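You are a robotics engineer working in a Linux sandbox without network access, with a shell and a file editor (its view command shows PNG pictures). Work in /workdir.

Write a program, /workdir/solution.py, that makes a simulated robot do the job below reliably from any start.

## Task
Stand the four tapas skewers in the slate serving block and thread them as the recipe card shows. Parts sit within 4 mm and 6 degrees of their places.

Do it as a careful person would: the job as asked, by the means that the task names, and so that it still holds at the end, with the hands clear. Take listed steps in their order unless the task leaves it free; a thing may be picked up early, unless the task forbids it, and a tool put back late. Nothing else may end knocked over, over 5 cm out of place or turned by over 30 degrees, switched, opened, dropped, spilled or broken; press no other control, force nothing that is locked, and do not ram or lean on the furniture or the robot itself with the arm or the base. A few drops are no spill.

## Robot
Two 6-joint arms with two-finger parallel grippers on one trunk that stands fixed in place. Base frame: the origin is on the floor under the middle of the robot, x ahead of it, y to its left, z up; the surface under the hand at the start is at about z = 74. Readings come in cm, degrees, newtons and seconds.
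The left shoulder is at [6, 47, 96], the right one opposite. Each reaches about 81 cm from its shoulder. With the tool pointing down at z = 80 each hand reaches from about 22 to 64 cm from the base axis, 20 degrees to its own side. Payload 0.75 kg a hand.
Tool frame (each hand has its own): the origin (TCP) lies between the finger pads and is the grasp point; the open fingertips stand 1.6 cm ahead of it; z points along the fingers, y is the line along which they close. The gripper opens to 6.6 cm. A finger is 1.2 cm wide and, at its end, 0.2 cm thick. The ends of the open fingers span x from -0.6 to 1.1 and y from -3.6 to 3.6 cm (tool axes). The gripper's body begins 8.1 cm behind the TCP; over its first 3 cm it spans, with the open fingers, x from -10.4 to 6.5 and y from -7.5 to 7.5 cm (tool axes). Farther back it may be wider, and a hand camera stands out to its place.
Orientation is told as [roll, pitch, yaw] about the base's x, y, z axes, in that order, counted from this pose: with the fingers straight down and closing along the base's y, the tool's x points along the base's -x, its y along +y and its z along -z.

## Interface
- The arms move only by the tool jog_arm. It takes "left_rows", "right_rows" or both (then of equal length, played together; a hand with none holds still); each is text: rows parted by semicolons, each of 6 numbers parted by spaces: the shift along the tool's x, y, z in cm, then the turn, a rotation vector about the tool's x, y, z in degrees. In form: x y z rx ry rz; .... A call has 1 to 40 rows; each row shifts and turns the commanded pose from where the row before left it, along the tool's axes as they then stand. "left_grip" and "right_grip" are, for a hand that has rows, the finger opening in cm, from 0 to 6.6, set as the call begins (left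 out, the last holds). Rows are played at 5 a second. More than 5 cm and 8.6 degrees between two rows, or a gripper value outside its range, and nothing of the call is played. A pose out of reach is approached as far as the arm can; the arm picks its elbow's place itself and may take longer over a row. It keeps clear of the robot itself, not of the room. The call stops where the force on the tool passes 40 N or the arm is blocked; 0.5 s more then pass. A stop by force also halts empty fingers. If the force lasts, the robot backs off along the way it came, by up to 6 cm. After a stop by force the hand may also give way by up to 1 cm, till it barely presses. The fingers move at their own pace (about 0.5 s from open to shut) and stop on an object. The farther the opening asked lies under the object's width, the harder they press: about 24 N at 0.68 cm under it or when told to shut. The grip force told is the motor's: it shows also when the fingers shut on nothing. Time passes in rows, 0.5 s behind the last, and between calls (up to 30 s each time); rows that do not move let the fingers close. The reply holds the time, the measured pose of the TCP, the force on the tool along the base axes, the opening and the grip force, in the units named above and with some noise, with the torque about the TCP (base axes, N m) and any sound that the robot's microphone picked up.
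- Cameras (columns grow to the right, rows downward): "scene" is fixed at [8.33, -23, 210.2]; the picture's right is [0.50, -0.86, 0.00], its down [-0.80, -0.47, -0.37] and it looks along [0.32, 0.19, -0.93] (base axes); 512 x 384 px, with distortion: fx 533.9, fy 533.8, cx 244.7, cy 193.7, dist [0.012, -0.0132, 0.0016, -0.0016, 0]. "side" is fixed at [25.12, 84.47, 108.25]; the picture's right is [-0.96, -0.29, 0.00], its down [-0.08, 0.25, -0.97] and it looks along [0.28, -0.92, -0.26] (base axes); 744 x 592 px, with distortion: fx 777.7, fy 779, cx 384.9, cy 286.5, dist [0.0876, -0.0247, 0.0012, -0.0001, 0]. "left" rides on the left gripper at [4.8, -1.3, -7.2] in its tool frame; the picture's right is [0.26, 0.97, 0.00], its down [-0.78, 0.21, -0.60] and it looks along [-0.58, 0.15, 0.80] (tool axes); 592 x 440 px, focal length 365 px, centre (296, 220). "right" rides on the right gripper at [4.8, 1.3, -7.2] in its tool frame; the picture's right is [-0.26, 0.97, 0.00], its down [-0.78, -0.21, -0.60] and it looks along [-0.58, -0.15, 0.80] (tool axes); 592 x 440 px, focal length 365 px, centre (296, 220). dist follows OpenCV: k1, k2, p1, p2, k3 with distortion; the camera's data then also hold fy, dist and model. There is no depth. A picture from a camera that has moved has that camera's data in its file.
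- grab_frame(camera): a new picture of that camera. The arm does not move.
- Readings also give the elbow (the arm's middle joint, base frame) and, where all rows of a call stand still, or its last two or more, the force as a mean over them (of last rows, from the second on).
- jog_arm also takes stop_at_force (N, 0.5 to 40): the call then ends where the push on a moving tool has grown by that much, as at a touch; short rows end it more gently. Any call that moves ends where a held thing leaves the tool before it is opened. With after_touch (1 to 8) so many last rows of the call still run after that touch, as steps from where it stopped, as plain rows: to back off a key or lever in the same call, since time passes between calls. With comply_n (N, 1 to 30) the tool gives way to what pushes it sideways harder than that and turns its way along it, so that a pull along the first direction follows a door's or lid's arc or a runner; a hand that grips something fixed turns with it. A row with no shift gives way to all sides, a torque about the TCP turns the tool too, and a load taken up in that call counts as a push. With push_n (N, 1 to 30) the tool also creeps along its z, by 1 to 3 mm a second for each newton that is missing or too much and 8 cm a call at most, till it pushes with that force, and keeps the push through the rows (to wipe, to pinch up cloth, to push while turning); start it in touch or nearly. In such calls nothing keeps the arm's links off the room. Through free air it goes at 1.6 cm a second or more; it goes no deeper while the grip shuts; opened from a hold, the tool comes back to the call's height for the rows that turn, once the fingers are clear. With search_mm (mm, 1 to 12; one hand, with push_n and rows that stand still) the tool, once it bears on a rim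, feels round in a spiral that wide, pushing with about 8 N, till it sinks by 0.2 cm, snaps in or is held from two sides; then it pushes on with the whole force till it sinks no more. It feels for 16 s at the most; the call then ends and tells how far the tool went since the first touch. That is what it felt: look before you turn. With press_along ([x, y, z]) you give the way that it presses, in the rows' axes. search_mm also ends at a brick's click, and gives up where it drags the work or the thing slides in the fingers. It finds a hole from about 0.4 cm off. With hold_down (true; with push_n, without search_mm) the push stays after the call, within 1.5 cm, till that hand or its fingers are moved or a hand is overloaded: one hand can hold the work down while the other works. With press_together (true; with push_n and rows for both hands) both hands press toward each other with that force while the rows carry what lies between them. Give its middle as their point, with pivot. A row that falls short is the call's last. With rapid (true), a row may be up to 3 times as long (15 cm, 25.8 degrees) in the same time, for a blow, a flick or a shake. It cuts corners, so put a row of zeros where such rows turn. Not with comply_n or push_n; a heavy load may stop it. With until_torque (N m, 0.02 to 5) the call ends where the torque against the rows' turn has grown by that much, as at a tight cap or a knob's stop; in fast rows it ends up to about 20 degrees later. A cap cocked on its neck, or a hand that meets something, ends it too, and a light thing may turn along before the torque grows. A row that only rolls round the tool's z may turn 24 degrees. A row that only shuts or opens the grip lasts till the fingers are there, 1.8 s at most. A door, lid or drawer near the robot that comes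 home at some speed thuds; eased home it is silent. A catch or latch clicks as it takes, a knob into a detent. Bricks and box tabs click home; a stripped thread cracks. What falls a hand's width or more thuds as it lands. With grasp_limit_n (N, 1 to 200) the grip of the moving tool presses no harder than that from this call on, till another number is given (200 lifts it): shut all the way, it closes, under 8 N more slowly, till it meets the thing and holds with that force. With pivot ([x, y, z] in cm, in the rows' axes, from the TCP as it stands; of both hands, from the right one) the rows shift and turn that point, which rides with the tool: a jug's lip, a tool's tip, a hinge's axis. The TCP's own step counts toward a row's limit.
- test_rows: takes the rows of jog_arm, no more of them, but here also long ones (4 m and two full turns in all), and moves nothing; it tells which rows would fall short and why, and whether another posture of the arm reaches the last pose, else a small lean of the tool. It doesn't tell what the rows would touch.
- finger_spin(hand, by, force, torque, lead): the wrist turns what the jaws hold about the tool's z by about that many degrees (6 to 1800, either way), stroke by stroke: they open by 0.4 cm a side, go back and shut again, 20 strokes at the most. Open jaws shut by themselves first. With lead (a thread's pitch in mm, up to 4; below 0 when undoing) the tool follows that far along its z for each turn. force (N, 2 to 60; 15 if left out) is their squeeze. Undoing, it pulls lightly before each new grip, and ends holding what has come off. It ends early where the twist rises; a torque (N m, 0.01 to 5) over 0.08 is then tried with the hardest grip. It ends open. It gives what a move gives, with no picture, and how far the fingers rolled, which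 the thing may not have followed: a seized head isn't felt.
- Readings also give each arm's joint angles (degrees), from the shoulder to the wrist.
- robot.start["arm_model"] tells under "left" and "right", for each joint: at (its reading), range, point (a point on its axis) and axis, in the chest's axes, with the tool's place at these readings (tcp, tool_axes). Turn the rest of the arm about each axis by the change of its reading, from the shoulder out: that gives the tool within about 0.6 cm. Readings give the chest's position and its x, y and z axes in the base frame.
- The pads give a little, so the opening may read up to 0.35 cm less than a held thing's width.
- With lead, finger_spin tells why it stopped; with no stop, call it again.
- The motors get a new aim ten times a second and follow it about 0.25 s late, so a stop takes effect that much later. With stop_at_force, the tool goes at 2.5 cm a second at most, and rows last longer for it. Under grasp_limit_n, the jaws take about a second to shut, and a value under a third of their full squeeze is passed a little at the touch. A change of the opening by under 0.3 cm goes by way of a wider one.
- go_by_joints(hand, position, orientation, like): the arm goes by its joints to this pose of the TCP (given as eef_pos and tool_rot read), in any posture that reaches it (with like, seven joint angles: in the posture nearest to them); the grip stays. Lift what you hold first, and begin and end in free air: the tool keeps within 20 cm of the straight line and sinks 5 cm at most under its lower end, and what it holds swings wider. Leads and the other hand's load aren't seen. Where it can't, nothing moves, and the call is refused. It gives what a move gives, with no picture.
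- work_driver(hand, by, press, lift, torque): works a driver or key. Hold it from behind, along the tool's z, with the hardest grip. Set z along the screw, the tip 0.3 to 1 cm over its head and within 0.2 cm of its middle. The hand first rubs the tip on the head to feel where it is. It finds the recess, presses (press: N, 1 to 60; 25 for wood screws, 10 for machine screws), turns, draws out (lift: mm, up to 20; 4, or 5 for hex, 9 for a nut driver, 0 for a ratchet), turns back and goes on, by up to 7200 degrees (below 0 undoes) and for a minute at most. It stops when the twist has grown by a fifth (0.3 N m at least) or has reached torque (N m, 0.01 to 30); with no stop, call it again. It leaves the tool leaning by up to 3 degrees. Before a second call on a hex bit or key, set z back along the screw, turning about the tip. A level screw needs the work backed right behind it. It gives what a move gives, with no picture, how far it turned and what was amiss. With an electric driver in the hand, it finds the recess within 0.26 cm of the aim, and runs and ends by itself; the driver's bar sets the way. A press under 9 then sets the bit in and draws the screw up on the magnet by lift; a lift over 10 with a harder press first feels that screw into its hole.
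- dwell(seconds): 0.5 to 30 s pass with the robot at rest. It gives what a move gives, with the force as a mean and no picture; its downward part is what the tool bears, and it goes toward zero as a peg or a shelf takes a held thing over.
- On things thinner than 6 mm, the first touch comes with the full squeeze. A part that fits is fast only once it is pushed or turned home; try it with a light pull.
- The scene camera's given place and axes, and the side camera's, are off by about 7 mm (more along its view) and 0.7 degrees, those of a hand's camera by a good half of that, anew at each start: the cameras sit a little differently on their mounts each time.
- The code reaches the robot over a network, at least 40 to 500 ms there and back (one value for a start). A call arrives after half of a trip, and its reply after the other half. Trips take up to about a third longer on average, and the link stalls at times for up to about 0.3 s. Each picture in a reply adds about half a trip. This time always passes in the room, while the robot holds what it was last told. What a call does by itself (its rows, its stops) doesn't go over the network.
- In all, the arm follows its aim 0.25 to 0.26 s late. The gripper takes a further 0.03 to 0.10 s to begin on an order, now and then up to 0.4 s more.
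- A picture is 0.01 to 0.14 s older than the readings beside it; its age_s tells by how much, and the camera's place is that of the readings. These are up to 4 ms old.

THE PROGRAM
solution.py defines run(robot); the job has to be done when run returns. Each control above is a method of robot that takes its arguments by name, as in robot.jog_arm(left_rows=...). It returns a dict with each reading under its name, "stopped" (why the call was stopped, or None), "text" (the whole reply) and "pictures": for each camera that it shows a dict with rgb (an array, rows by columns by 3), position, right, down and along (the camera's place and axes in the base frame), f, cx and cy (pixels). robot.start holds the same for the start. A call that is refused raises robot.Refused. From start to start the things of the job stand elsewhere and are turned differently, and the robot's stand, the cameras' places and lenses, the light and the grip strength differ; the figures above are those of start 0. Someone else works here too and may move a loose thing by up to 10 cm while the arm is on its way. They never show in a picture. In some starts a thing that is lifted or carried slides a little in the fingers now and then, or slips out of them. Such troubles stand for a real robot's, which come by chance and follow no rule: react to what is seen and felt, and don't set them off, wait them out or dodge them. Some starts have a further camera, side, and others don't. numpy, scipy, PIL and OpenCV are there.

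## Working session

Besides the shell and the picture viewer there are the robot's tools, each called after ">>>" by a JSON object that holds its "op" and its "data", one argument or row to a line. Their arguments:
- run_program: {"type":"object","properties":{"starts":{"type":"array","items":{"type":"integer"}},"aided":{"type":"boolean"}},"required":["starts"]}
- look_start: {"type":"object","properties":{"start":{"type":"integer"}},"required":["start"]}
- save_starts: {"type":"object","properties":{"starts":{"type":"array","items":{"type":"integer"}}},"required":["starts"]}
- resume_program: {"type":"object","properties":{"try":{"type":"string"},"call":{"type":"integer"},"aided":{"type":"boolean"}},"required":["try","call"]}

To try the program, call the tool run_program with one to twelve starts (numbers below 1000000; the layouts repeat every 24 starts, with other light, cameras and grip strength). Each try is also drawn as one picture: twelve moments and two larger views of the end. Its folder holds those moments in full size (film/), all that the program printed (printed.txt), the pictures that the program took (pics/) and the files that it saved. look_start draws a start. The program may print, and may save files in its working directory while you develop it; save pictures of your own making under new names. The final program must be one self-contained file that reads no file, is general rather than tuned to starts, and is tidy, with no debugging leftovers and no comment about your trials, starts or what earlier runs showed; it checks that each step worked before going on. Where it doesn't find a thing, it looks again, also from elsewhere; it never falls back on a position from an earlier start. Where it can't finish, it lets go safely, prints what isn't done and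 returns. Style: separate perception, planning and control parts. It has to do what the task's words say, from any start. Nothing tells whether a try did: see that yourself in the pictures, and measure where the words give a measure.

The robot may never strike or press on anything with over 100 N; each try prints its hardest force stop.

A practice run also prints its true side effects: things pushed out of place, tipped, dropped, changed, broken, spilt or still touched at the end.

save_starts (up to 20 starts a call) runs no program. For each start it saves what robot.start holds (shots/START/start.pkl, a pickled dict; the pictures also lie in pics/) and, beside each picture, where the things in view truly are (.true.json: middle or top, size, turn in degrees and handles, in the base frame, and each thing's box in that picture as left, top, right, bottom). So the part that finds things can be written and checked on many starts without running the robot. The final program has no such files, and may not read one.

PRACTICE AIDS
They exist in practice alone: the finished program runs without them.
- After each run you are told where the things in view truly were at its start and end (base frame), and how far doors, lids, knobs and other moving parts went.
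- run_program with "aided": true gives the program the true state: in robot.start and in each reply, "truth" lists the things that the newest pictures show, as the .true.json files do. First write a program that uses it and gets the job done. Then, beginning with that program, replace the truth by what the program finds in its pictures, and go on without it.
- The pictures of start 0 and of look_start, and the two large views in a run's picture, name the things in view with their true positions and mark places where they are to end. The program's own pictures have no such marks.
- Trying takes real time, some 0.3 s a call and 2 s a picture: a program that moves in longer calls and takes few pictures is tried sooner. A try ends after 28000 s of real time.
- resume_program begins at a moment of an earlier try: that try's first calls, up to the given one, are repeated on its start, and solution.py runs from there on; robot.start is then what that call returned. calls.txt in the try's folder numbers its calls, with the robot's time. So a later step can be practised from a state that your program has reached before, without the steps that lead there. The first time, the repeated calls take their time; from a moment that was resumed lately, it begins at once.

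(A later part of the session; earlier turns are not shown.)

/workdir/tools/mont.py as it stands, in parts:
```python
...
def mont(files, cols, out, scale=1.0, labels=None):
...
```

```bash
cd /workdir; cat runs/009_start20/notes.txt | sed -n 16,260p | cut -c1-230
```

```text
39 cal right [  30.87   13.83   -2.35    2.39   52.6  -141.4 ] [-0.2   0.21 -0.35  0.24 -0.13 -0.35]
40 {'left': np.float64(0.9117659052709537), 'right': np.float64(0.9405650847567342)}
40 off [ 0.    0.    0.    0.14 -0.15  0.  ]
40 == skewer right cost 3.396344424463026 axis [ 0.57  0.   -0.82]
41 hover err [-0.1  -0.03 -0.15] rot 0.11 w 3.7 0.0 [1.0, 0.9, 1.7]
42  fit [ 36.65 -24.77  77.45] 0.92 0.94 [0.05 0.07 0.13] (array([ 36.79, -24.66,  77.9 ]), -94.0, 0)
43  glide err [-0.18  0.17  0.07] rot 0.40 w 3.7 0.0 [0.2, 1.1, 2.0]
44  fit [ 36.65 -24.74  77.49] 0.95 0.95 [0.03 0.04 0.07] (array([ 36.79, -24.66,  77.9 ]), -94.0, 0)
45  glide err [-0.02  0.07 -0.02] rot 0.21 w 3.7 0.0 [-0.1, 0.8, 2.0]
49  align err [0.   0.02 0.01] rot 0.33 w 3.7 0.1 [-2.9, -2.8, 1.0]
50  fit [ 36.66 -24.69  77.57] 0.95 0.95 [0.02 0.03 0.05] (array([ 36.79, -24.66,  77.9 ]), -94.0, 0)
52  align err [-0.02  0.01  0.01] rot 0.17 w 3.7 0.1 [3.0, 2.2, -2.3]
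53 closed err [-0.04 -0.02  0.06] rot 0.26 w 1.26 25.3 [2.1, 3.5, 0.4]
53  grip [ 0.26 -0.04  1.35] [ 0.57 -0.   -0.82]
54  held [ 0.28 -0.01  1.35] [ 0.58 -0.02 -0.82] 0.34 0.77 [0.03 0.02 0.04 0.06 0.06 0.12] w 1.26 at [ 36.77 -24.68  77.6 ] (array([ 36.89, -24.76,  77.9 ]), -93.0, 3)
55 lift err [ 0.16 -0.01  0.03] rot 0.28 w 1.25 25.8 [2.6, 1.9, -2.3]
56  held [ 0.   -0.11  1.11] [ 0.61 -0.01 -0.79] 0.48 0.77 [0.03 0.02 0.04 0.1  0.07 0.2 ] w 1.25 at [ 37.02 -24.3   81.15] (array([ 37.09, -24.76,  81.4 ]), -93.0, 2)
56  way 2.4318337145567033 0.0
61 over err [-0.06 -0.08 -0.19] rot 0.44 w 1.25 25.3 [-2.5, -3.7, 0.6]
62  held [ 0.   -0.11  1.11] [ 0.62 -0.02 -0.79] 0.44 0.64 [0.03 0.02 0.04 0.1  0.07 0.2 ] w 1.25 at [44.79 -0.3  81.57] (array([45.07, -0.52, 81.8 ]), 14.0, 2)
63  block [-0.    0.   -0.    0.05  0.03  0.05] 0.83 [0.03 0.03 0.02]
68 aligned err [ 0.05 -0.19 -0.07] rot 0.62 w 1.25 24.6 [1.8, 3.4, -2.4]
69 down 1.3 err [0.12 0.07 0.35] rot 0.48 w 1.25 24.6 [-1.3, -1.8, 4.8]
70  held [-0.01 -0.1   1.1 ] [ 0.61 -0.02 -0.79] 0.52 0.63 [0.03 0.01 0.04 0.1  0.07 0.21] w 1.25 at [45.   -0.11 80.23] (array([45.27, -0.32, 80.5 ]), 14.0, 3)
71 down 0.1 err [0.59 0.28 1.38] rot 1.43 w 1.25 24.5 [-2.2, -4.4, 12.0]
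72  held [-0.29 -0.09  1.04] [ 0.63  0.   -0.78] 0.20 0.64 [0.04 0.03 0.05 0.1  0.07 0.19] w 1.25 at [45.25  0.05 79.94] (array([46.17, -0.02, 80.5 ]), 14.0, 7)
73 open err [0.12 0.19 0.1 ] rot 0.42 w 2.33 0.0 [-0.7, -0.2, 0.9]
75  seated [ 0.14 -0.17 -0.02] 0.22 [44.8  -0.34 78.55] (array([51.97,  0.01, 75.1 ]), 89.0, 90)
77 == skewer right cost 3.2745106169523703 axis [ 0.57  0.   -0.82]
78 hover err [ 0.01  0.18 -0.15] rot 0.88 w 3.76 0.2 [0.0, 0.5, 1.9]
79  fit [ 41.12 -25.08  77.45] 0.90 0.91 [0.05 0.07 0.13] (array([ 41.29, -24.94,  77.9 ]), -94.0, 0)
80  glide err [-0.1   0.08  0.05] rot 0.30 w 3.76 0.0 [0.2, 0.8, 1.4]
81  fit [ 41.13 -25.06  77.49] 0.94 0.92 [0.03 0.04 0.07] (array([ 41.29, -24.94,  77.9 ]), -94.0, 0)
82  glide err [-0.02 -0.06 -0.06] rot 0.41 w 3.76 0.0 [0.8, 0.1, 0.4]
86  align err [-0.   -0.02 -0.01] rot 0.17 w 3.76 0.1 [-0.3, -0.4, -1.7]
87  fit [ 41.12 -25.01  77.55] 0.95 0.92 [0.02 0.03 0.05] (array([ 41.29, -24.94,  77.9 ]), -94.0, 0)
91  align err [ 0.06 -0.01  0.05] rot 0.19 w 3.76 0.1 [-2.8, -2.6, 1.3]
92 closed err [0.09 0.01 0.06] rot 0.11 w 1.31 9.1 [-0.9, 0.4, 2.5]
92  grip [0.28 0.09 1.36] [ 0.57  0.   -0.82]
93  held [0.34 0.   1.22] [ 0.59 -0.01 -0.81] 0.95 0.88 [0.03 0.01 0.04 0.05 0.04 0.11] w 1.31 at [ 41.37 -24.94  77.75] (array([ 41.59, -24.94,  77.9 ]), -97.0, 0)
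94 lift err [-0.02 -0.05 -0.24] rot 0.29 w 1.31 9.1 [0.0, 0.0, -1.9]
95  held [ 0.26 -0.01  1.33] [ 0.58 -0.   -0.81] 0.94 0.90 [0.03 0.01 0.04 0.05 0.04 0.11] w 1.31 at [ 41.35 -24.96  80.89] (array([ 41.59, -24.94,  81.2 ]), -97.0, 0)
95  way 2.018852906154014 0.0
100 over err [-0.11  0.13 -0.07] rot 0.20 w 1.31 8.7 [-1.7, -5.3, 1.3]
101  held [ 0.32 -0.02  1.27] [ 0.58 -0.   -0.81] 0.94 0.74 [0.03 0.01 0.04 0.05 0.04 0.1 ] w 1.31 at [38.99 -1.52 81.76] (array([38.98, -1.65, 82.  ]), -40.0, 0)
102  block [-0.    0.   -0.    0.08 -0.01  0.  ] 0.93 [0.04 0.03 0.02]
104 aligned err [ 0.01  0.01 -0.06] rot 0.25 w 1.31 9.1 [2.4, 7.0, -2.3]
105 down 1.3 err [-0.    0.08  0.42] rot 0.31 w 1.31 9.0 [-0.4, -0.6, 4.0]
106  held [ 0.32 -0.02  1.26] [ 0.58 -0.01 -0.81] 0.94 0.68 [0.03 0.01 0.04 0.04 0.03 0.1 ] w 1.31 at [39.14 -1.55 80.27] (array([39.08, -1.65, 80.5 ]), -40.0, 0)
107 down 0.1 err [ 0.17 -0.08  0.77] rot 0.45 w 1.32 9.2 [-2.4, -5.4, 7.4]
108  held [0.2  0.   1.36] [ 0.59 -0.01 -0.8 ] 0.31 0.43 [0.03 0.01 0.04 0.12 0.06 0.17] w 1.32 at [39.4  -1.84 79.13] (array([39.98, -2.15, 80.2 ]), -44.0, 10)
109 open err [ 0.18 -0.18  0.16] rot 0.32 w 2.45 0.0 [-0.1, -0.7, 1.0]
111  seated [ 0.01  0.01 -0.13] 0.87 [38.99 -1.76 78.51] (array([38.98, -1.85, 78.5 ]), -32.0, 0)
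112 == chorizo left cost 1.9862551069588383 axis [-0.26  0.   -0.97]
113 hover err [-0.1  -0.02 -0.03] rot 0.25 w 4.68 0.0 [-3.0, 2.9, 1.2]
114  fit [46.27 21.11 75.97] 0.89 0.63 [0.04 0.05 0.07] (array([46.37, 20.88, 75.8 ]), -165.0, 0)
115  glide err [-0.18 -0.32  0.03] rot 0.87 w 4.68 0.1 [-2.6, 1.8, 2.0]
116  fit [46.28 21.13 75.94] 0.91 0.58 [0.03 0.03 0.04] (array([46.37, 20.88, 75.8 ]), -165.0, 0)
117  glide err [-0.02 -0.01  0.03] rot 0.16 w 4.68 0.0 [-3.3, 2.3, 1.6]
117  align err [-0.02 -0.01  0.03] rot 0.16 w 4.68 0.0 [-3.3, 2.3, 1.6]
118  fit [46.26 21.14 75.92] 0.92 0.55 [0.02 0.03 0.03] (array([46.37, 20.88, 75.8 ]), -165.0, 0)
122  align err [-0.   -0.05  0.03] rot 0.28 w 4.68 0.0 [-0.9, -0.1, 1.1]
123 closed err [-0.06 -0.06 -0.02] rot 0.37 w 2.95 9.9 [-2.6, 1.2, 0.5]
123  grip [0.27 0.09 1.3 ] [-0.25 -0.   -0.97]
124  held [ 0.3  -0.01  1.26] [-0.26  0.   -0.97] 0.94 0.49 [0.02 0.02 0.04 0.02 0.02 0.04] w 2.95 at [46.26 21.11 75.92] (array([46.37, 20.78, 75.9 ]), -165.0, 0)
125 lift err [-0.09  0.06 -0.22] rot 0.53 w 2.95 10.4 [0.7, -0.2, -2.6]
126  held [ 0.29 -0.02  1.26] [-0.25  0.   -0.97] 0.92 0.40 [0.02 0.02 0.04 0.02 0.02 0.04] w 2.95 at [46.18 21.16 79.2 ] (array([46.27, 20.88, 79.1 ]), -165.0, 0)
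126  way 0.665165061542646 0.0
131 over err [-0.12 -0.07  0.29] rot 0.37 w 2.95 10.0 [5.1, -5.2, -1.0]
132  held [ 0.32 -0.02  1.21] [-0.26 -0.   -0.96] 0.94 0.58 [0.02 0.02 0.04 0.02 0.02 0.04] w 2.95 at [44.8  -0.42 89.74] (array([44.87, -0.72, 89.6 ]), 154.0, 1)
133  block [ 0.   -0.   -0.    0.06  0.08 -0.03] 0.92 [0.05 0.03 0.07]
133  skewer [ 0.16  0.07 -0.  ] tip [0.24 0.02 7.5 ] 0.11 [0.01 0.01 0.   0.06 0.06 0.05] (array([51.97,  0.01, 75.1 ]), 89.0, 90)
136 aligned err [-0.03 -0.03 -0.  ] rot 0.12 w 2.95 10.1 [6.9, -7.2, 0.5]
137 down 5.8 err [0.11 0.12 0.16] rot 0.43 w 2.95 9.8 [0.7, -1.1, 2.1]
138  held [ 0.33 -0.02  1.2 ] [-0.27 -0.   -0.96] 0.93 0.70 [0.02 0.02 0.04 0.02 0.01 0.04] w 2.95 at [45.29 -0.13 85.99] (array([45.47, -0.42, 85.8 ]), 153.0, 2)
139 down 2.9 err [0.11 0.13 0.2 ] rot 0.46 w 2.95 9.7 [0.4, 0.2, 1.5]
140  held [ 0.32 -0.02  1.22] [-0.27 -0.   -0.96] 0.94 0.70 [0.02 0.02 0.04 0.02 0.02 0.04] w 2.95 at [45.33 -0.12 83.2 ] (array([45.47, -0.42, 83.1 ]), 153.0, 2)
141 down 0.1 err [-0.01  0.19 -0.04] rot 0.21 w 2.95 9.7 [-0.2, 1.4, 1.3]
142  held [ 0.33 -0.02  1.2 ] [-0.27 -0.   -0.96] 0.94 0.73 [0.02 0.02 0.04 0.02 0.02 0.04] w 2.95 at [45.2  -0.06 80.15] (array([45.27, -0.42, 80.  ]), 153.0, 1)
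143 open err [-0.02  0.2  -0.13] rot 0.31 w 4.04 0.0 [-1.9, 1.8, -0.2]
145  seated [-0.15  0.21 -0.1 ] 0.31 [45.03 -0.28 80.12] (array([44.57, -0.32, 78.5 ]), 157.0, 23)
146 == manchego left cost 1.5132398523414843 axis [-0.34  0.   -0.94]
147 hover err [ 0.27 -0.05  0.18] rot 0.50 w 3.76 0.1 [-3.3, 2.2, 0.2]
148  fit [41.   11.76 74.7 ] 0.88 0.72 [0.05 0.06 0.09] (array([40.92, 11.76, 75.  ]), -163.0, 0)
149  glide err [0.01 0.07 0.03] rot 0.12 w 3.76 0.1 [-3.4, 2.6, 0.0]
150  fit [40.99 11.74 74.66] 0.89 0.73 [0.03 0.04 0.05] (array([40.92, 11.76, 75.  ]), -163.0, 0)
151  glide err [ 0.19 -0.07  0.31] rot 0.59 w 3.7 0.1 [-6.1, 6.2, 7.6]
155  align err [ 0.2  -0.08  0.27] rot 0.49 w 3.69 0.0 [-0.9, 3.1, 18.7]
156  fit [40.97 11.79 74.73] 0.85 0.71 [0.02 0.03 0.03] (array([40.92, 11.76, 75.  ]), -163.0, 0)
160  align err [ 0.16 -0.08  0.2 ] rot 1.17 w 3.77 0.9 [5.4, -4.2, 14.6]
161 closed err [0.52 0.27 0.16] rot 1.03 w 2.01 9.3 [4.1, -2.7, 13.8]
161  grip [ 0.23 -0.59  1.19] [-0.35  0.02 -0.94]
162  held [ 0.38 -0.4   1.02] [-0.37  0.02 -0.93] 0.54 0.61 [0.03 0.02 0.02 0.03 0.02 0.05] w 2.01 at [41.27 12.05 74.8 ] (array([41.61, 12.06, 75.  ]), -165.0, 2)
163 lift err [-0.48  0.31 -0.38] rot 1.40 w 2.01 9.1 [0.3, -1.0, -3.5]
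164  held [ 0.37 -0.57  1.02] [-0.39  0.01 -0.92] 0.47 0.52 [0.03 0.02 0.03 0.03 0.03 0.06] w 2.01 at [40.61 12.32 77.96] (array([41.11, 12.46, 78.1 ]), -165.0, 3)
164  way 0.7559922285533314 0.0
169 over err [-0.33  0.33 -0.32] rot 1.05 w 2.01 9.2 [6.7, -5.8, 0.3]
170  held [ 0.38 -0.34  1.02] [-0.38  0.02 -0.92] 0.52 0.54 [0.03 0.02 0.02 0.03 0.03 0.05] w 2.01 at [44.82 -0.01 89.45] (array([45.17,  0.08, 89.6 ]), -167.0, 2)
171  block [-0.    0.   -0.    0.04  0.11  0.04] 0.92 [0.08 0.05 0.11]
171  skewer [-0.03 -0.03 -0.  ] tip [-0.03 -0.01  5.85] 0.07 [0.02 0.01 0.   0.07 0.08 0.05] (array([38.98, -1.85, 78.5 ]), -32.0, 0)
176 aligned err [ 0.04  0.07 -0.02] rot 0.26 w 2.01 9.6 [-1.8, 2.0, 0.8]
177 down 4.9 err [ 0.06  0.16 -0.04] rot 0.32 w 2.01 8.4 [-2.4, 2.2, 0.8]
178  held [0.37 0.01 1.06] [-0.36  0.03 -0.93] 0.86 0.48 [0.02 0.02 0.02 0.03 0.02 0.05] w 2.01 at [45.34 -0.06 86.61] (array([45.27, -0.02, 86.8 ]), -166.0, 3)
179 down 2.5 err [0.2  0.   0.24] rot 0.07 w 2.01 8.9 [0.4, -0.5, 1.1]
180  held [0.38 0.02 1.05] [-0.36  0.03 -0.93] 0.85 0.50 [0.02 0.02 0.02 0.03 0.02 0.05] w 2.01 at [45.44 -0.2  84.48] (array([45.37, -0.12, 84.7 ]), -166.0, 3)
181 down 0.1 err [0.16 0.02 0.18] rot 0.09 w 2.01 9.1 [-0.3, -0.9, 2.2]
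182  held [0.4  0.01 1.02] [-0.36  0.03 -0.93] 0.83 0.50 [0.02 0.02 0.02 0.03 0.02 0.05] w 2.01 at [45.39 -0.16 82.05] (array([45.37, -0.12, 82.2 ]), -166.0, 3)
183 open err [0.18 0.01 0.05] rot 0.17 w 3.13 0.1 [0.9, -0.7, 1.5]
185  seated [ 0.29  0.13 -0.13] 0.35 [44.74 -0.28 81.84] (array([45.17, -0.32, 79.7 ]), -166.0, 0)
186 == olive right cost 3.5933125947653513 axis [-0.64  0.   -0.77]
187 hover err [-0.01 -0.02  0.08] rot 0.71 w 4.14 0.0 [-3.7, -2.5, 1.5]
188  fit [65.59 -9.5  75.22] 0.89 0.48 [0.06 0.05 0.06] (array([65.62, -9.33, 75.2 ]), 34.0, 0)
189  glide err [-0.18 -0.08 -0.23] rot 0.42 w 4.14 0.0 [-4.8, -2.2, 1.4]
190  fit [65.56 -9.51 75.24] 0.91 0.45 [0.04 0.03 0.04] (array([65.62, -9.33, 75.2 ]), 34.0, 0)
191  glide err [-0.   -0.05  0.02] rot 0.47 w 4.14 0.0 [-7.0, -3.3, 2.2]
191  align err [-0.   -0.05  0.02] rot 0.47 w 4.14 0.0 [-7.0, -3.3, 2.2]
192  fit [65.39 -9.59 75.3 ] 0.89 0.37 [0.03 0.02 0.03] (array([65.62, -9.33, 75.2 ]), 34.0, 0)
196  align err [-0.07  0.1  -0.05] rot 0.74 w 4.14 0.0 [-5.6, -3.4, 2.3]
197 closed err [-0.01 -0.04 -0.12] rot 1.14 w 1.9 9.7 [-1.7, -1.7, 2.2]
197  grip [0.2  0.03 0.96] [-0.64  0.01 -0.77]
198  held [0.28 0.04 0.82] [-0.65  0.   -0.76] 0.90 0.25 [0.03 0.02 0.04 0.02 0.02 0.04] w 1.9 at [65.29 -9.65 75.3 ] (array([65.62, -9.33, 75.2 ]), 34.0, 0)
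199 lift err [ 0.01 -0.05  0.02] rot 0.11 w 1.9 9.2 [6.1, 5.2, -3.4]
200  held [ 0.1  -0.02  1.04] [-0.64  0.02 -0.77] 0.91 0.24 [0.03 0.02 0.04 0.03 0.02 0.04] w 1.9 at [65.6  -9.61 78.77] (array([65.62, -9.43, 78.7 ]), 34.0, 0)
200  way 1.5271748148181024 0.0
205 over err [-0.04 -0.16 -0.05] rot 0.64 w 1.9 9.0 [2.7, 5.7, -1.3]
206  held [ 0.1  -0.03  1.07] [-0.65  0.02 -0.76] 0.91 0.34 [0.03 0.02 0.04 0.02 0.02 0.04] w 1.9 at [44.74 -0.53 89.89] (array([44.67, -0.52, 89.9 ]), 22.0, 1)
207  block [ 0.    0.    0.    0.02 -0.07  0.01] 0.97 [0.05 0.04 0.05]
207  skewer [ 0.05 -0.04 -0.  ] tip [ 0.36 -0.07  3.64] 0.10 [0.01 0.01 0.   0.09 0.07 0.05] (array([38.98, -1.85, 78.5 ]), -32.0, 0)
212 aligned err [0.08 0.04 0.01] rot 0.60 w 1.9 9.1 [-0.7, -0.5, 1.2]
213 down 3.7 err [-0.04 -0.04 -0.15] rot 0.24 w 1.9 9.4 [0.6, -0.1, 1.9]
214  held [ 0.09 -0.03  1.08] [-0.65  0.02 -0.76] 0.87 0.40 [0.03 0.02 0.04 0.03 0.02 0.04] w 1.9 at [45.17 -0.54 87.53] (array([45.17, -0.52, 87.5 ]), 22.0, 2)
215 down 2.1 err [-0.01 -0.03 -0.03] rot 0.26 w 1.9 9.5 [-0.3, 0.2, 1.6]
216  held [ 0.1  -0.02  1.07] [-0.65  0.02 -0.76] 0.89 0.40 [0.03 0.02 0.04 0.03 0.02 0.04] w 1.9 at [45.19 -0.56 86.  ] (array([45.17, -0.52, 86.  ]), 22.0, 2)
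217 open err [-0.07 -0.03 -0.15] rot 0.42 w 3.06 0.0 [-0.9, -0.5, 0.4]
219  seated [0.21 0.25 0.25] 0.35 [45.18 -0.53 84.02] (array([ 63.44, -13.84,  75.  ]), -99.0, 96)
220 == gherkin right cost 1.1242375730505456 axis [-0.17  0.   -0.98]
221 hover err [ 0.05 -0.28 -0.15] rot 0.35 w 4.16 0.0 [-6.8, -0.9, 0.1]
222  fit [ 63.57 -30.51  74.57] 0.80 0.30 [0.05 0.05 0.08] (array([ 63.71, -30.44,  74.9 ]), 143.0, 0)
223  glide err [ 0.22 -0.04  0.31] rot 0.48 w 4.16 0.1 [0.2, 0.2, 1.1]
224  fit [ 63.6  -30.52  74.62] 0.84 0.27 [0.03 0.03 0.05] (array([ 63.71, -30.44,  74.9 ]), 143.0, 0)
225  glide err [-0.   -0.03  0.22] rot 0.57 w 4.14 0.5 [-8.8, -3.7, 7.7]
229  align err [ 0.04 -0.03  0.21] rot 1.14 w 4.1 0.1 [4.4, -0.3, 8.0]
230  fit [ 63.44 -30.63  74.93] 0.81 0.23 [0.02 0.02 0.03] (array([ 63.71, -30.44,  74.9 ]), 143.0, 0)
234  align err [ 0.06  0.01 -0.05] rot 0.24 w 4.14 0.1 [6.7, 1.8, -2.1]
235 closed err [-0.06 -0.07  0.03] rot 0.37 w 2.31 9.3 [2.3, 1.2, 0.6]
235  grip [0.22 0.02 1.08] [-0.18 -0.   -0.98]
236  held [0.4  0.02 0.86] [-0.22 -0.02 -0.97] 0.89 0.15 [0.02 0.01 0.04 0.02 0.02 0.03] w 2.31 at [ 63.34 -30.77  75.1 ] (array([ 63.81, -30.54,  75.  ]), 143.0, 0)
237 lift err [-0.08 -0.08 -0.13] rot 0.20 w 2.31 9.1 [1.3, 0.0, -2.7]
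238  held [ 0.27 -0.02  1.02] [-0.19 -0.02 -0.98] 0.89 0.26 [0.02 0.01 0.05 0.02 0.02 0.03] w 2.31 at [ 63.41 -30.76  78.33] (array([ 63.71, -30.54,  78.3 ]), 143.0, 0)
238  way 0.35110330954910707 0.0
243 over err [ 0.15  0.12 -0.39] rot 0.52 w 2.31 8.4 [-3.2, -3.3, 0.0]
244  held [0.46 0.   1.22] [-0.28  0.   -0.96] 0.89 0.10 [0.02 0.01 0.05 0.02 0.02 0.04] w 2.31 at [39.11 -1.79 89.04] (array([39.18, -1.75, 88.9 ]), 173.0, 4)
245  block [-0.    0.    0.    0.05 -0.04 -0.01] 0.76 [0.05 0.03 0.04]
245  skewer [-0.16 -0.04  0.02] tip [-0.06  0.02  7.23] 0.96 [0.   0.   0.   0.03 0.03 0.04] (array([38.98, -1.85, 78.5 ]), -32.0, 0)
248 aligned err [-0.02  0.04 -0.01] rot 0.38 w 2.31 8.9 [-3.4, -4.2, 0.0]
249 down 7.4 err [-0.12 -0.36 -0.48] rot 0.99 w 2.31 8.6 [-0.3, 0.5, 0.9]
250  held [ 0.46 -0.    1.22] [-0.28  0.01 -0.96] 0.90 0.22 [0.02 0.01 0.04 0.02 0.02 0.04] w 2.31 at [38.87 -2.18 87.27] (array([38.88, -2.15, 87.2 ]), 173.0, 1)
251 down 6.3 err [-0.19 -0.36 -0.45] rot 0.88 w 2.31 8.8 [0.3, 0.9, 1.4]
252  held [0.46 0.   1.22] [-0.28  0.01 -0.96] 0.91 0.23 [0.02 0.01 0.04 0.02 0.02 0.03] w 2.31 at [38.83 -2.15 86.15] (array([38.88, -2.15, 86.1 ]), 173.0, 1)
253 down 5.1 err [-0.28 -0.4  -0.64] rot 0.98 w 2.31 9.0 [1.1, 1.3, 0.9]
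254  held [0.46 0.   1.22] [-0.28  0.01 -0.96] 0.88 0.21 [0.02 0.01 0.04 0.02 0.02 0.04] w 2.31 at [38.75 -2.22 84.78] (array([38.78, -2.15, 84.7 ]), 173.0, 1)
255 open err [-0.27 -0.43 -0.69] rot 1.08 w 3.39 0.1 [-0.5, -1.1, 0.7]
257  seated [0.03 0.01 0.1 ] 0.77 [38.91 -1.79 80.39] (array([38.98, -1.75, 80.3 ]), 172.0, 0)
258 == onion right cost 1.1859599780407364 axis [-0.09  0.   -1.  ]
259 hover err [-0.04 -0.1  -0.02] rot 0.51 w 3.93 0.1 [-2.6, -0.8, 0.9]
260  fit [ 39.58 -35.75  75.07] 0.93 0.79 [0.04 0.04 0.07] (array([ 39.94, -35.75,  74.9 ]), 175.0, 0)
261  glide err [ 0.15  0.11 -0.03] rot 0.59 w 3.93 0.0 [0.8, 0.0, 0.8]
262  fit [ 39.58 -35.73  75.06] 0.94 0.70 [0.03 0.03 0.05] (array([ 39.94, -35.75,  74.9 ]), 175.0, 0)
263  glide err [-0.17 -0.02 -0.03] rot 0.51 w 3.93 0.1 [-1.5, -1.8, 0.7]
264  align err [ 0.01  0.03 -0.03] rot 0.22 w 3.93 0.1 [-0.8, -0.4, -0.5]
265  fit [ 39.58 -35.73  75.07] 0.94 0.60 [0.02 0.02 0.03] (array([ 39.94, -35.75,  74.9 ]), 175.0, 0)
265  align err [ 0.01  0.02 -0.04] rot 0.40 w 3.93 0.1 None
266 closed err [0.16 0.09 0.06] rot 0.57 w 2.11 9.9 [0.7, -0.4, -0.3]
266  grip [0.49 0.04 0.99] [-0.1  -0.01 -1.  ]
267  held [ 0.52 -0.01  1.02] [-0.11 -0.01 -0.99] 0.92 0.31 [0.02 0.02 0.05 0.02 0.02 0.04] w 2.11 at [ 39.66 -35.79  75.  ] (array([ 40.04, -35.75,  75.  ]), 175.0, 0)
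268 lift err [ 0.02  0.05 -0.06] rot 0.34 w 2.11 9.9 [-0.1, 0.2, -3.9]
269  held [ 0.53 -0.    1.01] [-0.11 -0.02 -0.99] 0.94 0.27 [0.02 0.02 0.05 0.02 0.01 0.04] w 2.11 at [ 39.67 -35.75  78.45] (array([ 40.04, -35.75,  78.4 ]), 175.0, 0)
269  way 0.029532157322966452 0.0
274 over err [ 0.07 -0.12  0.05] rot 0.72 w 2.11 9.3 [0.5, 1.1, 1.5]
275  held [ 0.54 -0.    1.  ] [-0.11 -0.02 -0.99] 0.92 0.47 [0.02 0.01 0.05 0.02 0.01 0.04] w 2.11 at [39.06 -1.9  89.75] (array([39.08, -1.85, 89.7 ]), -168.0, 1)
276  block [ 0.   -0.    0.    0.2  -0.05 -0.03] 0.79 [0.04 0.03 0.05]
276  skewer [-0.21 -0.03  0.01] tip [-0.18 -0.03  5.37] 0.96 [0.   0.   0.   0.04 0.04 0.04] (array([38.88, -1.85, 78.5 ]), -32.0, 0)
278 aligned err [0.   0.03 0.01] rot 0.44 w 2.11 9.5 [1.1, 0.9, -0.5]
279 down 4.6 err [ 0.1  -0.08 -0.21] rot 0.21 w 2.11 9.7 [-0.3, 0.2, 1.4]
280  held [ 0.53 -0.    1.01] [-0.12 -0.01 -0.99] 0.93 0.46 [0.02 0.02 0.05 0.02 0.01 0.04] w 2.11 at [39.12 -1.91 86.57] (array([39.18, -1.95, 86.5 ]), -168.0, 1)
281 down 2.3 err [ 0.02 -0.01 -0.11] rot 0.23 w 2.11 9.6 [0.7, 0.7, 1.5]
282  held [ 0.54 -0.    1.01] [-0.11 -0.02 -0.99] 0.88 0.44 [0.02 0.02 0.05 0.02 0.02 0.04] w 2.11 at [39.04 -1.85 84.41] (array([39.08, -1.85, 84.4 ]), -168.0, 1)
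283 down 0.1 err [-0.03 -0.06 -0.09] rot 0.34 w 2.11 9.2 [0.4, -0.1, 2.9]
284  held [0.55 0.   0.97] [-0.1  -0.02 -0.99] 0.86 0.42 [0.02 0.02 0.05 0.02 0.02 0.04] w 2.11 at [38.98 -1.89 82.23] (array([39.08, -1.85, 82.2 ]), -168.0, 1)
285 open err [-0.08 -0.1  -0.28] rot 0.19 w 3.23 0.0 [-1.4, -1.8, 0.3]
287  seated [-0.06 -0.1   0.18] 0.92 [38.94 -1.83 82.22] (array([38.98, -1.85, 82.1 ]), -168.0, 0)
288 == tomato right cost 0.31894436314206825 axis [-0.09  0.   -1.  ]
289 hover err [-0.05 -0.03 -0.18] rot 0.16 w 4.51 0.0 [-3.5, -1.0, 1.0]
290  fit [ 48.87 -34.15  76.07] 0.92 0.57 [0.04 0.04 0.06] (array([ 49.13, -34.1 ,  76.4 ]), 11.0, 0)
291  glide err [ 0.15 -0.17  0.15] rot 0.19 w 4.51 0.0 [-1.6, 0.3, 1.1]
292  fit [ 48.86 -34.15  76.13] 0.93 0.55 [0.03 0.03 0.04] (array([ 49.13, -34.1 ,  76.4 ]), 11.0, 0)
293  glide err [-0.14  0.09  0.02] rot 0.23 w 4.49 0.1 [-2.5, -2.1, 2.4]
295  align err [0.03 0.03 0.02] rot 0.16 w 4.5 0.0 [2.2, 1.9, 0.0]
296  fit [ 48.84 -34.18  76.24] 0.92 0.52 [0.02 0.02 0.03] (array([ 49.13, -34.1 ,  76.4 ]), 11.0, 0)
300  align err [ 0.04 -0.05  0.05] rot 0.14 w 4.49 0.0 [-2.6, -0.8, 0.7]
301 closed err [ 0.08 -0.09  0.02] rot 0.26 w 2.62 8.6 [-0.6, -0.2, 2.5]
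301  grip [0.32 0.12 0.88] [-0.09  0.   -1.  ]
302  held [ 0.36 -0.04  0.84] [-0.09  0.01 -1.  ] 0.92 0.33 [0.01 0.01 0.04 0.02 0.01 0.03] w 2.62 at [ 48.94 -34.33  76.27] (array([ 49.23, -34.2 ,  76.4 ]), 12.0, 0)
303 lift err [-0.05  0.   -0.2 ] rot 0.24 w 2.62 9.0 [0.2, 0.3, -2.0]
304  held [ 0.36 -0.04  0.83] [-0.09  0.01 -1.  ] 0.93 0.26 [0.01 0.01 0.04 0.02 0.01 0.03] w 2.62 at [ 48.89 -34.34  79.61] (array([ 49.13, -34.2 ,  79.7 ]), 11.0, 0)
304  way 0.02790398351963886 0.0
309 over err [ 0.03 -0.06 -0.35] rot 0.52 w 2.55 9.2 [-2.8, -3.5, 0.5]
310  held [ 0.39 -0.04  0.65] [-0.09 -0.02 -1.  ] 0.93 0.08 [0.01 0.01 0.04 0.02 0.01 0.03] w 2.55 at [39.01 -1.88 89.81] (array([38.98, -1.95, 89.9 ]), 36.0, 1)
311  block [ 0.   -0.    0.    0.02 -0.06 -0.02] 0.80 [0.03 0.03 0.04]
311  skewer [-0.08 -0.01  0.01] tip [-0.03 -0.    3.22] 0.92 [0.01 0.   0.   0.05 0.05 0.04] (array([38.98, -1.85, 78.5 ]), -32.0, 0)
316 aligned err [0.08 0.13 0.3 ] rot 0.54 w 2.55 9.6 [4.2, 5.9, -0.7]
317 down 3.3 err [-0.05  0.02  0.02] rot 0.20 w 2.55 9.4 [-0.1, 0.5, 1.4]
318  held [ 0.39 -0.04  0.65] [-0.09 -0.02 -1.  ] 0.92 0.06 [0.01 0.01 0.04 0.02 0.01 0.03] w 2.55 at [38.91 -1.86 87.66] (array([38.88, -1.85, 87.8 ]), 36.0, 2)
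319 down 1.7 err [-0.07 -0.    0.06] rot 0.25 w 2.55 9.2 [0.3, 0.7, 1.5]
320  held [ 0.38 -0.04  0.66] [-0.09 -0.02 -1.  ] 0.94 0.08 [0.01 0.01 0.05 0.02 0.01 0.03] w 2.55 at [38.93 -1.85 86.1 ] (array([38.88, -1.85, 86.2 ]), 36.0, 2)
321 down 0.1 err [-0.07  0.   -0.05] rot 0.23 w 2.55 9.6 [-0.3, -0.6, 0.9]
322  held [ 0.37 -0.05  0.67] [-0.09 -0.01 -1.  ] 0.88 0.11 [0.01 0.01 0.05 0.02 0.01 0.03] w 2.55 at [38.93 -1.83 84.39] (array([38.88, -1.85, 84.5 ]), 36.0, 2)
323 open err [-0.04 -0.03 -0.2 ] rot 0.31 w 3.65 0.1 [1.4, 1.2, 1.1]
325  seated [-0.01 -0.03 -0.12] 0.87 [38.91 -1.84 84.38] (array([38.88, -1.85, 84.3 ]), 36.0, 0)
```

View /workdir/start0/pics/000_scene.png

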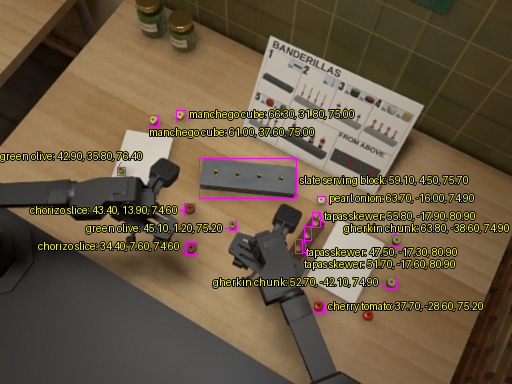

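```bash
cd /workdir; cat tools/t_cal.py tools/t_fit.py tools/t_plan.py tools/t_scene.py tools/truth.py tools/mont.py; ls runs runs/009_start20 runs/009_start20/pics | head -150
```

```text
from lib import *
def calibrated(run,n=12,tags=('cal','')):
    s=int(run.split('start')[1]); st=start(s); P=oldrun(run)
    cal={h:Calibration(h,inverse(pose_from_reading(st[h+'_eef_pos'],st[h+'_tool_rot']))@camera_pose(st['pictures'][h])) for h in HANDS}
    views={h:[cal[h].view(picture(p),p['r'][h+'_grip_width']) for p in [p for p in P if p['cam']==h and p['tag'] in tags][:n]] for h in HANDS}
    b=[x for x in truethings(truth(s)) if x.name=='block'][0]; true=b.pose.copy(); b.pose=b.pose@flat_nudge(np.array([1.5,-1.5,.05])); t=time.time()
    q=calibrate(cal,b,views)
    print(run,q,'blk err',twist_of(inverse(true)@b.pose),'%.1f s'%(time.time()-t))
    for h in HANDS: e=cal[h].errors; print('  ',np.degrees(e[:6]),np.degrees(e[6:10]),e[10:13],np.degrees(e[13:16]),e[16:],'\n     ',np.array([agreement(b,v) for v in views[h]]))
    return cal,b,views,P
if __name__=='__main__':
    for r in sys.argv[1:]: calibrated(r)
from t_cal import *
cal,b,views,P=calibrated('runs/007_start10')
T=truethings(truth(10)); ims=[]
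V=[cal[p['cam']].view(picture(p),6.6) for p in P if p['tag']=='close']
for t in T:
    if t.name=='block' or t.tilt: continue
    vs=[v for v in V if v.scale(place(t.pose))>13 and v.shows(place(t.pose)[None])[0]][:3]
    if not vs: continue
    t0=time.time(); best=None
    f=fit(t,vs,leeway(1,30 if t.name=='manchego' else 0,1.5,.5),1.8 if t.name!='skewer' else 1.5)
    print(t.name,len(vs),place(f.pose)-place(t.pose),'%.2f %.2f'%(f.edges,f.colour),f.doubt,'%.2f s'%(time.time()-t0))
    t.pose=f.pose; ims+=[crop(v,t,size=260,r=2.2 if t.name!='skewer' else 6) for v in vs]
mont(ims,6,'view/a.png')
from lib import *
def layout(s):
    st=start(s); T=truethings(truth(s)); v=View(st['pictures']['scene']); v.wood=table_tone([v])
    b=[x for x in T if x.name=='block'][0]; sk=[x for x in T if x.name=='skewer']; d=place(sk[-1].pose)-place(sk[0].pose)
    c=np.mean([place(x.pose) for x in sk],0); c[2]=74
    F=[b,Thing('rack',frame(c,about(2,heading_of(d)))),Thing('card',find_slab([v],'card')[0][0])]+[Thing('board',p) for p,m in find_slab([v],'board',2) if m>.7]
    cal={h:Calibration(h,inverse(pose_from_reading(st[h+'_eef_pos'],st[h+'_tool_rot']))@camera_pose(st['pictures'][h])) for h in HANDS}
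    return cal,F,sk,[x for x in T if x.name in PIECES]
if __name__=='__main__':
  for s in map(int,sys.argv[1:]):
    cal,F,sk,P=layout(s); b=F[0]; t0=time.time(); out=f'{s}: '
    room=Room(F+sk+P)
    for k in sk: out+=' sk'+'/'.join('%.0f'%min([p.cost for p in picks(cal[h],room,k)]+[99]) for h in HANDS)
    S=[Thing('skewer',b.pose@frame((x,0,COLLAR_IN_BLOCK))) for x in BLOCK_HOLES]; room=Room(F+S+P); t1=time.time()
    for p in P:
        c=min([q.cost for h in HANDS for q in picks(cal[h],room,p)]+[99])
        if c>4: out+=' %s(%.0f,%.0f)=%.0f'%(p.name[:4],*place(p.pose)[:2],c)
    t2=time.time()
    for name,z in (('chorizo',6.15),('manchego',7.8)):
      out+=' | '+name[:4]
      for x in BLOCK_HOLES:
        th=Thing(name,frame((40,0,75))); le=np.radians(np.arange(-55,56,5.)); grips=list(inverse(hold_tools(th,0*le,le))@th.pose)
        be=Berth(b.pose@frame((x,0,z)),13.6-z+2,13.6-z-.8,name=='manchego',room)
        w=[(w.cost,h,w.drop,l) for h in HANDS for w,l in zip(placings(cal[h],name,grips,be),le) if w]
        out+=' %.0f%s%.0f,%.0f'%(min(w)[:3]+(np.degrees(min(w)[3]),)) if w else ' NONE'
    print(out,'  t %.1f %.1f %.1f'%(t1-t0,t2-t1,time.time()-t2),flush=True)
from lib import *
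for s in range(24):
    st=start(s); v=View(st['pictures']['scene']); v.wood=table_tone([v]); t=time.time()
    b=[x for x in truethings(truth(s)) if x.name=='block'][0]; sk=np.mean([place(x.pose) for x in truethings(truth(s)) if x.name=='skewer'],0)
    p,m=find_slab([v],'block')[0]; r,mr=find_slab([v],'rack')[0]; c,mc=find_slab([v],'card')[0]; B=find_slab([v],'board',3)
    print(s,v.wood,'blk',(place(p)-place(b.pose))[:2],'%.0f %.2f'%((np.degrees(heading_of(p[:3,0])-heading_of(b.pose[:3,0]))+90)%180-90,m),'rack',(place(r)-sk)[:2],'%.2f'%mr,'card',place(c)[:2],'%.0f %.2f'%(np.degrees(heading_of(c[:3,0])),mc),'boards',[round(float(x[1]),2) for x in B],'%.1f'%(time.time()-t))
import json,glob,pickle
def truth(s):
    T={}
    for f in glob.glob(f'shots/{s}/pics/000_*.true.json'):
        for t in json.load(open(f))['things']:
            T[(t['name'],tuple(t['centre']))]=t
    return sorted(T.values(),key=lambda t:t['name'])
if __name__=='__main__':
  for s in range(24):
    T=truth(s)
    st=pickle.load(open(f'shots/{s}/start.pkl','rb'))
    print('==',s,len(T),list(st['pictures']),st['pictures']['scene']['position'],st['pictures'].get('side',{}).get('position'))
    b=[t for t in T if 'slate' in t['name']][0]
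    sk=[t for t in T if 'skewer' in t['name']]
    print('  block',b['centre'],b['yaw'],b['size'],' skew',[k['centre'] for k in sk][::3], [k['tilt'] for k in sk])
    print('  ',' '.join(f"{t['name'].split()[-1 if t['name'][0] in 'gp' and 'gher' not in t['name'] or 'cherry' in t['name'] else 0][:4]}({t['centre'][0]:.0f},{t['centre'][1]:.0f},{t['foot_top_z'][0]}{'' if t['tilt']==0 else ' T%d'%t['tilt']})" for t in T if t not in sk and t is not b))
import sys, cv2, numpy as np
def mont(files, cols, out, scale=1.0, labels=None):
    ims=[cv2.imread(f) if isinstance(f,str) else f for f in files]
    ims=[cv2.resize(i,None,fx=scale,fy=scale,interpolation=cv2.INTER_CUBIC if scale>1 else cv2.INTER_AREA) for i in ims]
    h=max(i.shape[0] for i in ims); w=max(i.shape[1] for i in ims)
    rows=(len(ims)+cols-1)//cols
    M=np.zeros((rows*h,cols*w,3),np.uint8)
    for k,i in enumerate(ims):
        r,c=divmod(k,cols); M[r*h:r*h+i.shape[0],c*w:c*w+i.shape[1]]=i
        lab=labels[k] if labels else (files[k][-32:] if isinstance(files[k],str) else '')
        cv2.putText(M,lab,(c*w+3,r*h+14),cv2.FONT_HERSHEY_SIMPLEX,0.45,(0,255,255),1)
    cv2.imwrite(out,M)
if __name__=='__main__':
    mont(sys.argv[4:],int(sys.argv[2]),sys.argv[1],float(sys.argv[3]))
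runs:
002_start1
004_start0
005_start19
005_start20
005_start5
006_start17
007_start10
009_start18
009_start20

runs/009_start20:
calls.pkl
calls.txt
film
film.png
notes.txt
pics
printed.txt
solution.py

runs/009_start20/pics:
000_left.json
000_left.png
000_right.json
000_right.png
000_scene.json
000_scene.png
000_side.json
000_side.png
003_scene.json
003_scene.png
004_left.json
004_left.png
006_left.json
006_left.png
010_left.json
010_left.png
012_left.json
012_left.png
015_left.json
015_left.png
018_left.json
018_left.png
020_left.json
020_left.png
023_left.json
023_left.png
027_left.json
027_left.png
030_right.json
030_right.png
033_right.json
033_right.png
035_right.json
035_right.png
038_right.json
038_right.png
040_right.json
040_right.png
043_right.json
043_right.png
047_right.json
047_right.png
050_right.json
050_right.png
052_right.json
052_right.png
057_right.json
057_right.png
059_right.json
059_right.png
066_right.json
066_right.png
071_right.json
071_right.png
073_right.json
073_right.png
076_right.json
076_right.png
078_right.json
078_right.png
080_right.json
080_right.png
081_right.json
081_right.png
089_right.json
089_right.png
091_right.json
091_right.png
095_right.json
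095_right.png
100_right.json
100_right.png
103_right.json
103_right.png
109_right.json
109_right.png
116_right.json
116_right.png
118_right.json
118_right.png
121_right.json
121_right.png
123_right.json
123_right.png
125_right.json
125_right.png
126_right.json
126_right.png
130_right.json
130_right.png
133_right.json
133_right.png
136_right.json
136_right.png
140_left.json
140_left.png
142_left.json
142_left.png
144_left.json
144_left.png
151_left.json
151_left.png
153_left.json
153_left.png
155_left.json
155_left.png
158_left.json
158_left.png
160_left.json
160_left.png
161_left.json
161_left.png
166_left.json
166_left.png
169_left.json
169_left.png
171_left.json
171_left.png
174_left.json
174_left.png
178_left.json
178_left.png
180_left.json
180_left.png
186_left.json
186_left.png
193_left.json
193_left.png
```

```bash
cd /workdir; ls view | head -80; cat > tools/runlib.py <<'EOF'
from lib import *
def load(run):
    """calls and the pictures of a recorded run"""
    C=pickle.load(open(run+'/calls.pkl','rb'))
    files=[f for f in sorted(glob.glob(run+'/pics/*.png'),key=lambda f:int(f.split('/')[-1].split('_')[0])) if '/000_' not in f]
    P=[]; last=C[0][2]
    for k,(n,kw,r) in enumerate(C):
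        if k==0 or isinstance(r,str): continue
        if 'left_eef_pos' in r: last=r
        if n=='grab_frame':
            c=kw['camera']; P.append(dict(call=k,cam=c,meta=r['pictures'][c],file=files[len(P)] if len(P)<len(files) else None,r=last,truth=r.get('truth')))
            assert P[-1]['file'] is None or c in P[-1]['file'],(P[-1]['file'],c)
    return C,P
EOF
cat > /tmp/a.py <<'EOF'
import sys; sys.path.insert(0,'/workdir/tools')
from runlib import *
C,P=load('runs/009_start20')
print(len(C),len(P)); print([(p['call'],p['cam'][0]) for p in P])
d={p['call']:p for p in P}
mont([d[k]['file'] for k in (79,87,95,101,106,111)],3,'view/a.png',1.0)
EOF
python3 /tmp/a.py
```

```text
a.png
b.png
vox.npy
327 120
[(3, 's'), (4, 'l'), (6, 'l'), (8, 'l'), (10, 'l'), (12, 'l'), (14, 'l'), (16, 'l'), (18, 'l'), (20, 'l'), (22, 'r'), (24, 'r'), (26, 'r'), (28, 'r'), (30, 'r'), (32, 'r'), (35, 'r'), (37, 'r'), (39, 'r'), (42, 'r'), (44, 'r'), (50, 'r'), (54, 'r'), (56, 'r'), (58, 'r'), (60, 'r'), (62, 'r'), (63, 'r'), (70, 'r'), (72, 'r'), (75, 'r'), (79, 'r'), (81, 'r'), (87, 'r'), (93, 'r'), (95, 'r'), (97, 'r'), (99, 'r'), (101, 'r'), (102, 'r'), (106, 'r'), (108, 'r'), (111, 'r'), (114, 'l'), (116, 'l'), (118, 'l'), (124, 'l'), (126, 'l'), (128, 'l'), (130, 'l'), (132, 'l'), (133, 'l'), (138, 'l'), (140, 'l'), (142, 'l'), (145, 'l'), (148, 'l'), (150, 'l'), (156, 'l'), (162, 'l'), (164, 'l'), (166, 'l'), (168, 'l'), (170, 'l'), (171, 'l'), (178, 'l'), (180, 'l'), (182, 'l'), (185, 'l'), (188, 'r'), (190, 'r'), (192, 'r'), (198, 'r'), (200, 'r'), (202, 'r'), (204, 'r'), (206, 'r'), (207, 'r'), (214, 'r'), (216, 'r'), (219, 'r'), (222, 'r'), (224, 'r'), (230, 'r'), (236, 'r'), (238, 'r'), (240, 'r'), (242, 'r'), (244, 'r'), (245, 'r'), (250, 'r'), (252, 'r'), (254, 'r'), (257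, 'r'), (260, 'r'), (262, 'r'), (265, 'r'), (267, 'r'), (269, 'r'), (271, 'r'), (273, 'r'), (275, 'r'), (276, 'r'), (280, 'r'), (282, 'r'), (284, 'r'), (287, 'r'), (290, 'r'), (292, 'r'), (296, 'r'), (302, 'r'), (304, 'r'), (306, 'r'), (308, 'r'), (310, 'r'), (311, 'r'), (318, 'r'), (320, 'r'), (322, 'r'), (325, 'r')]
```

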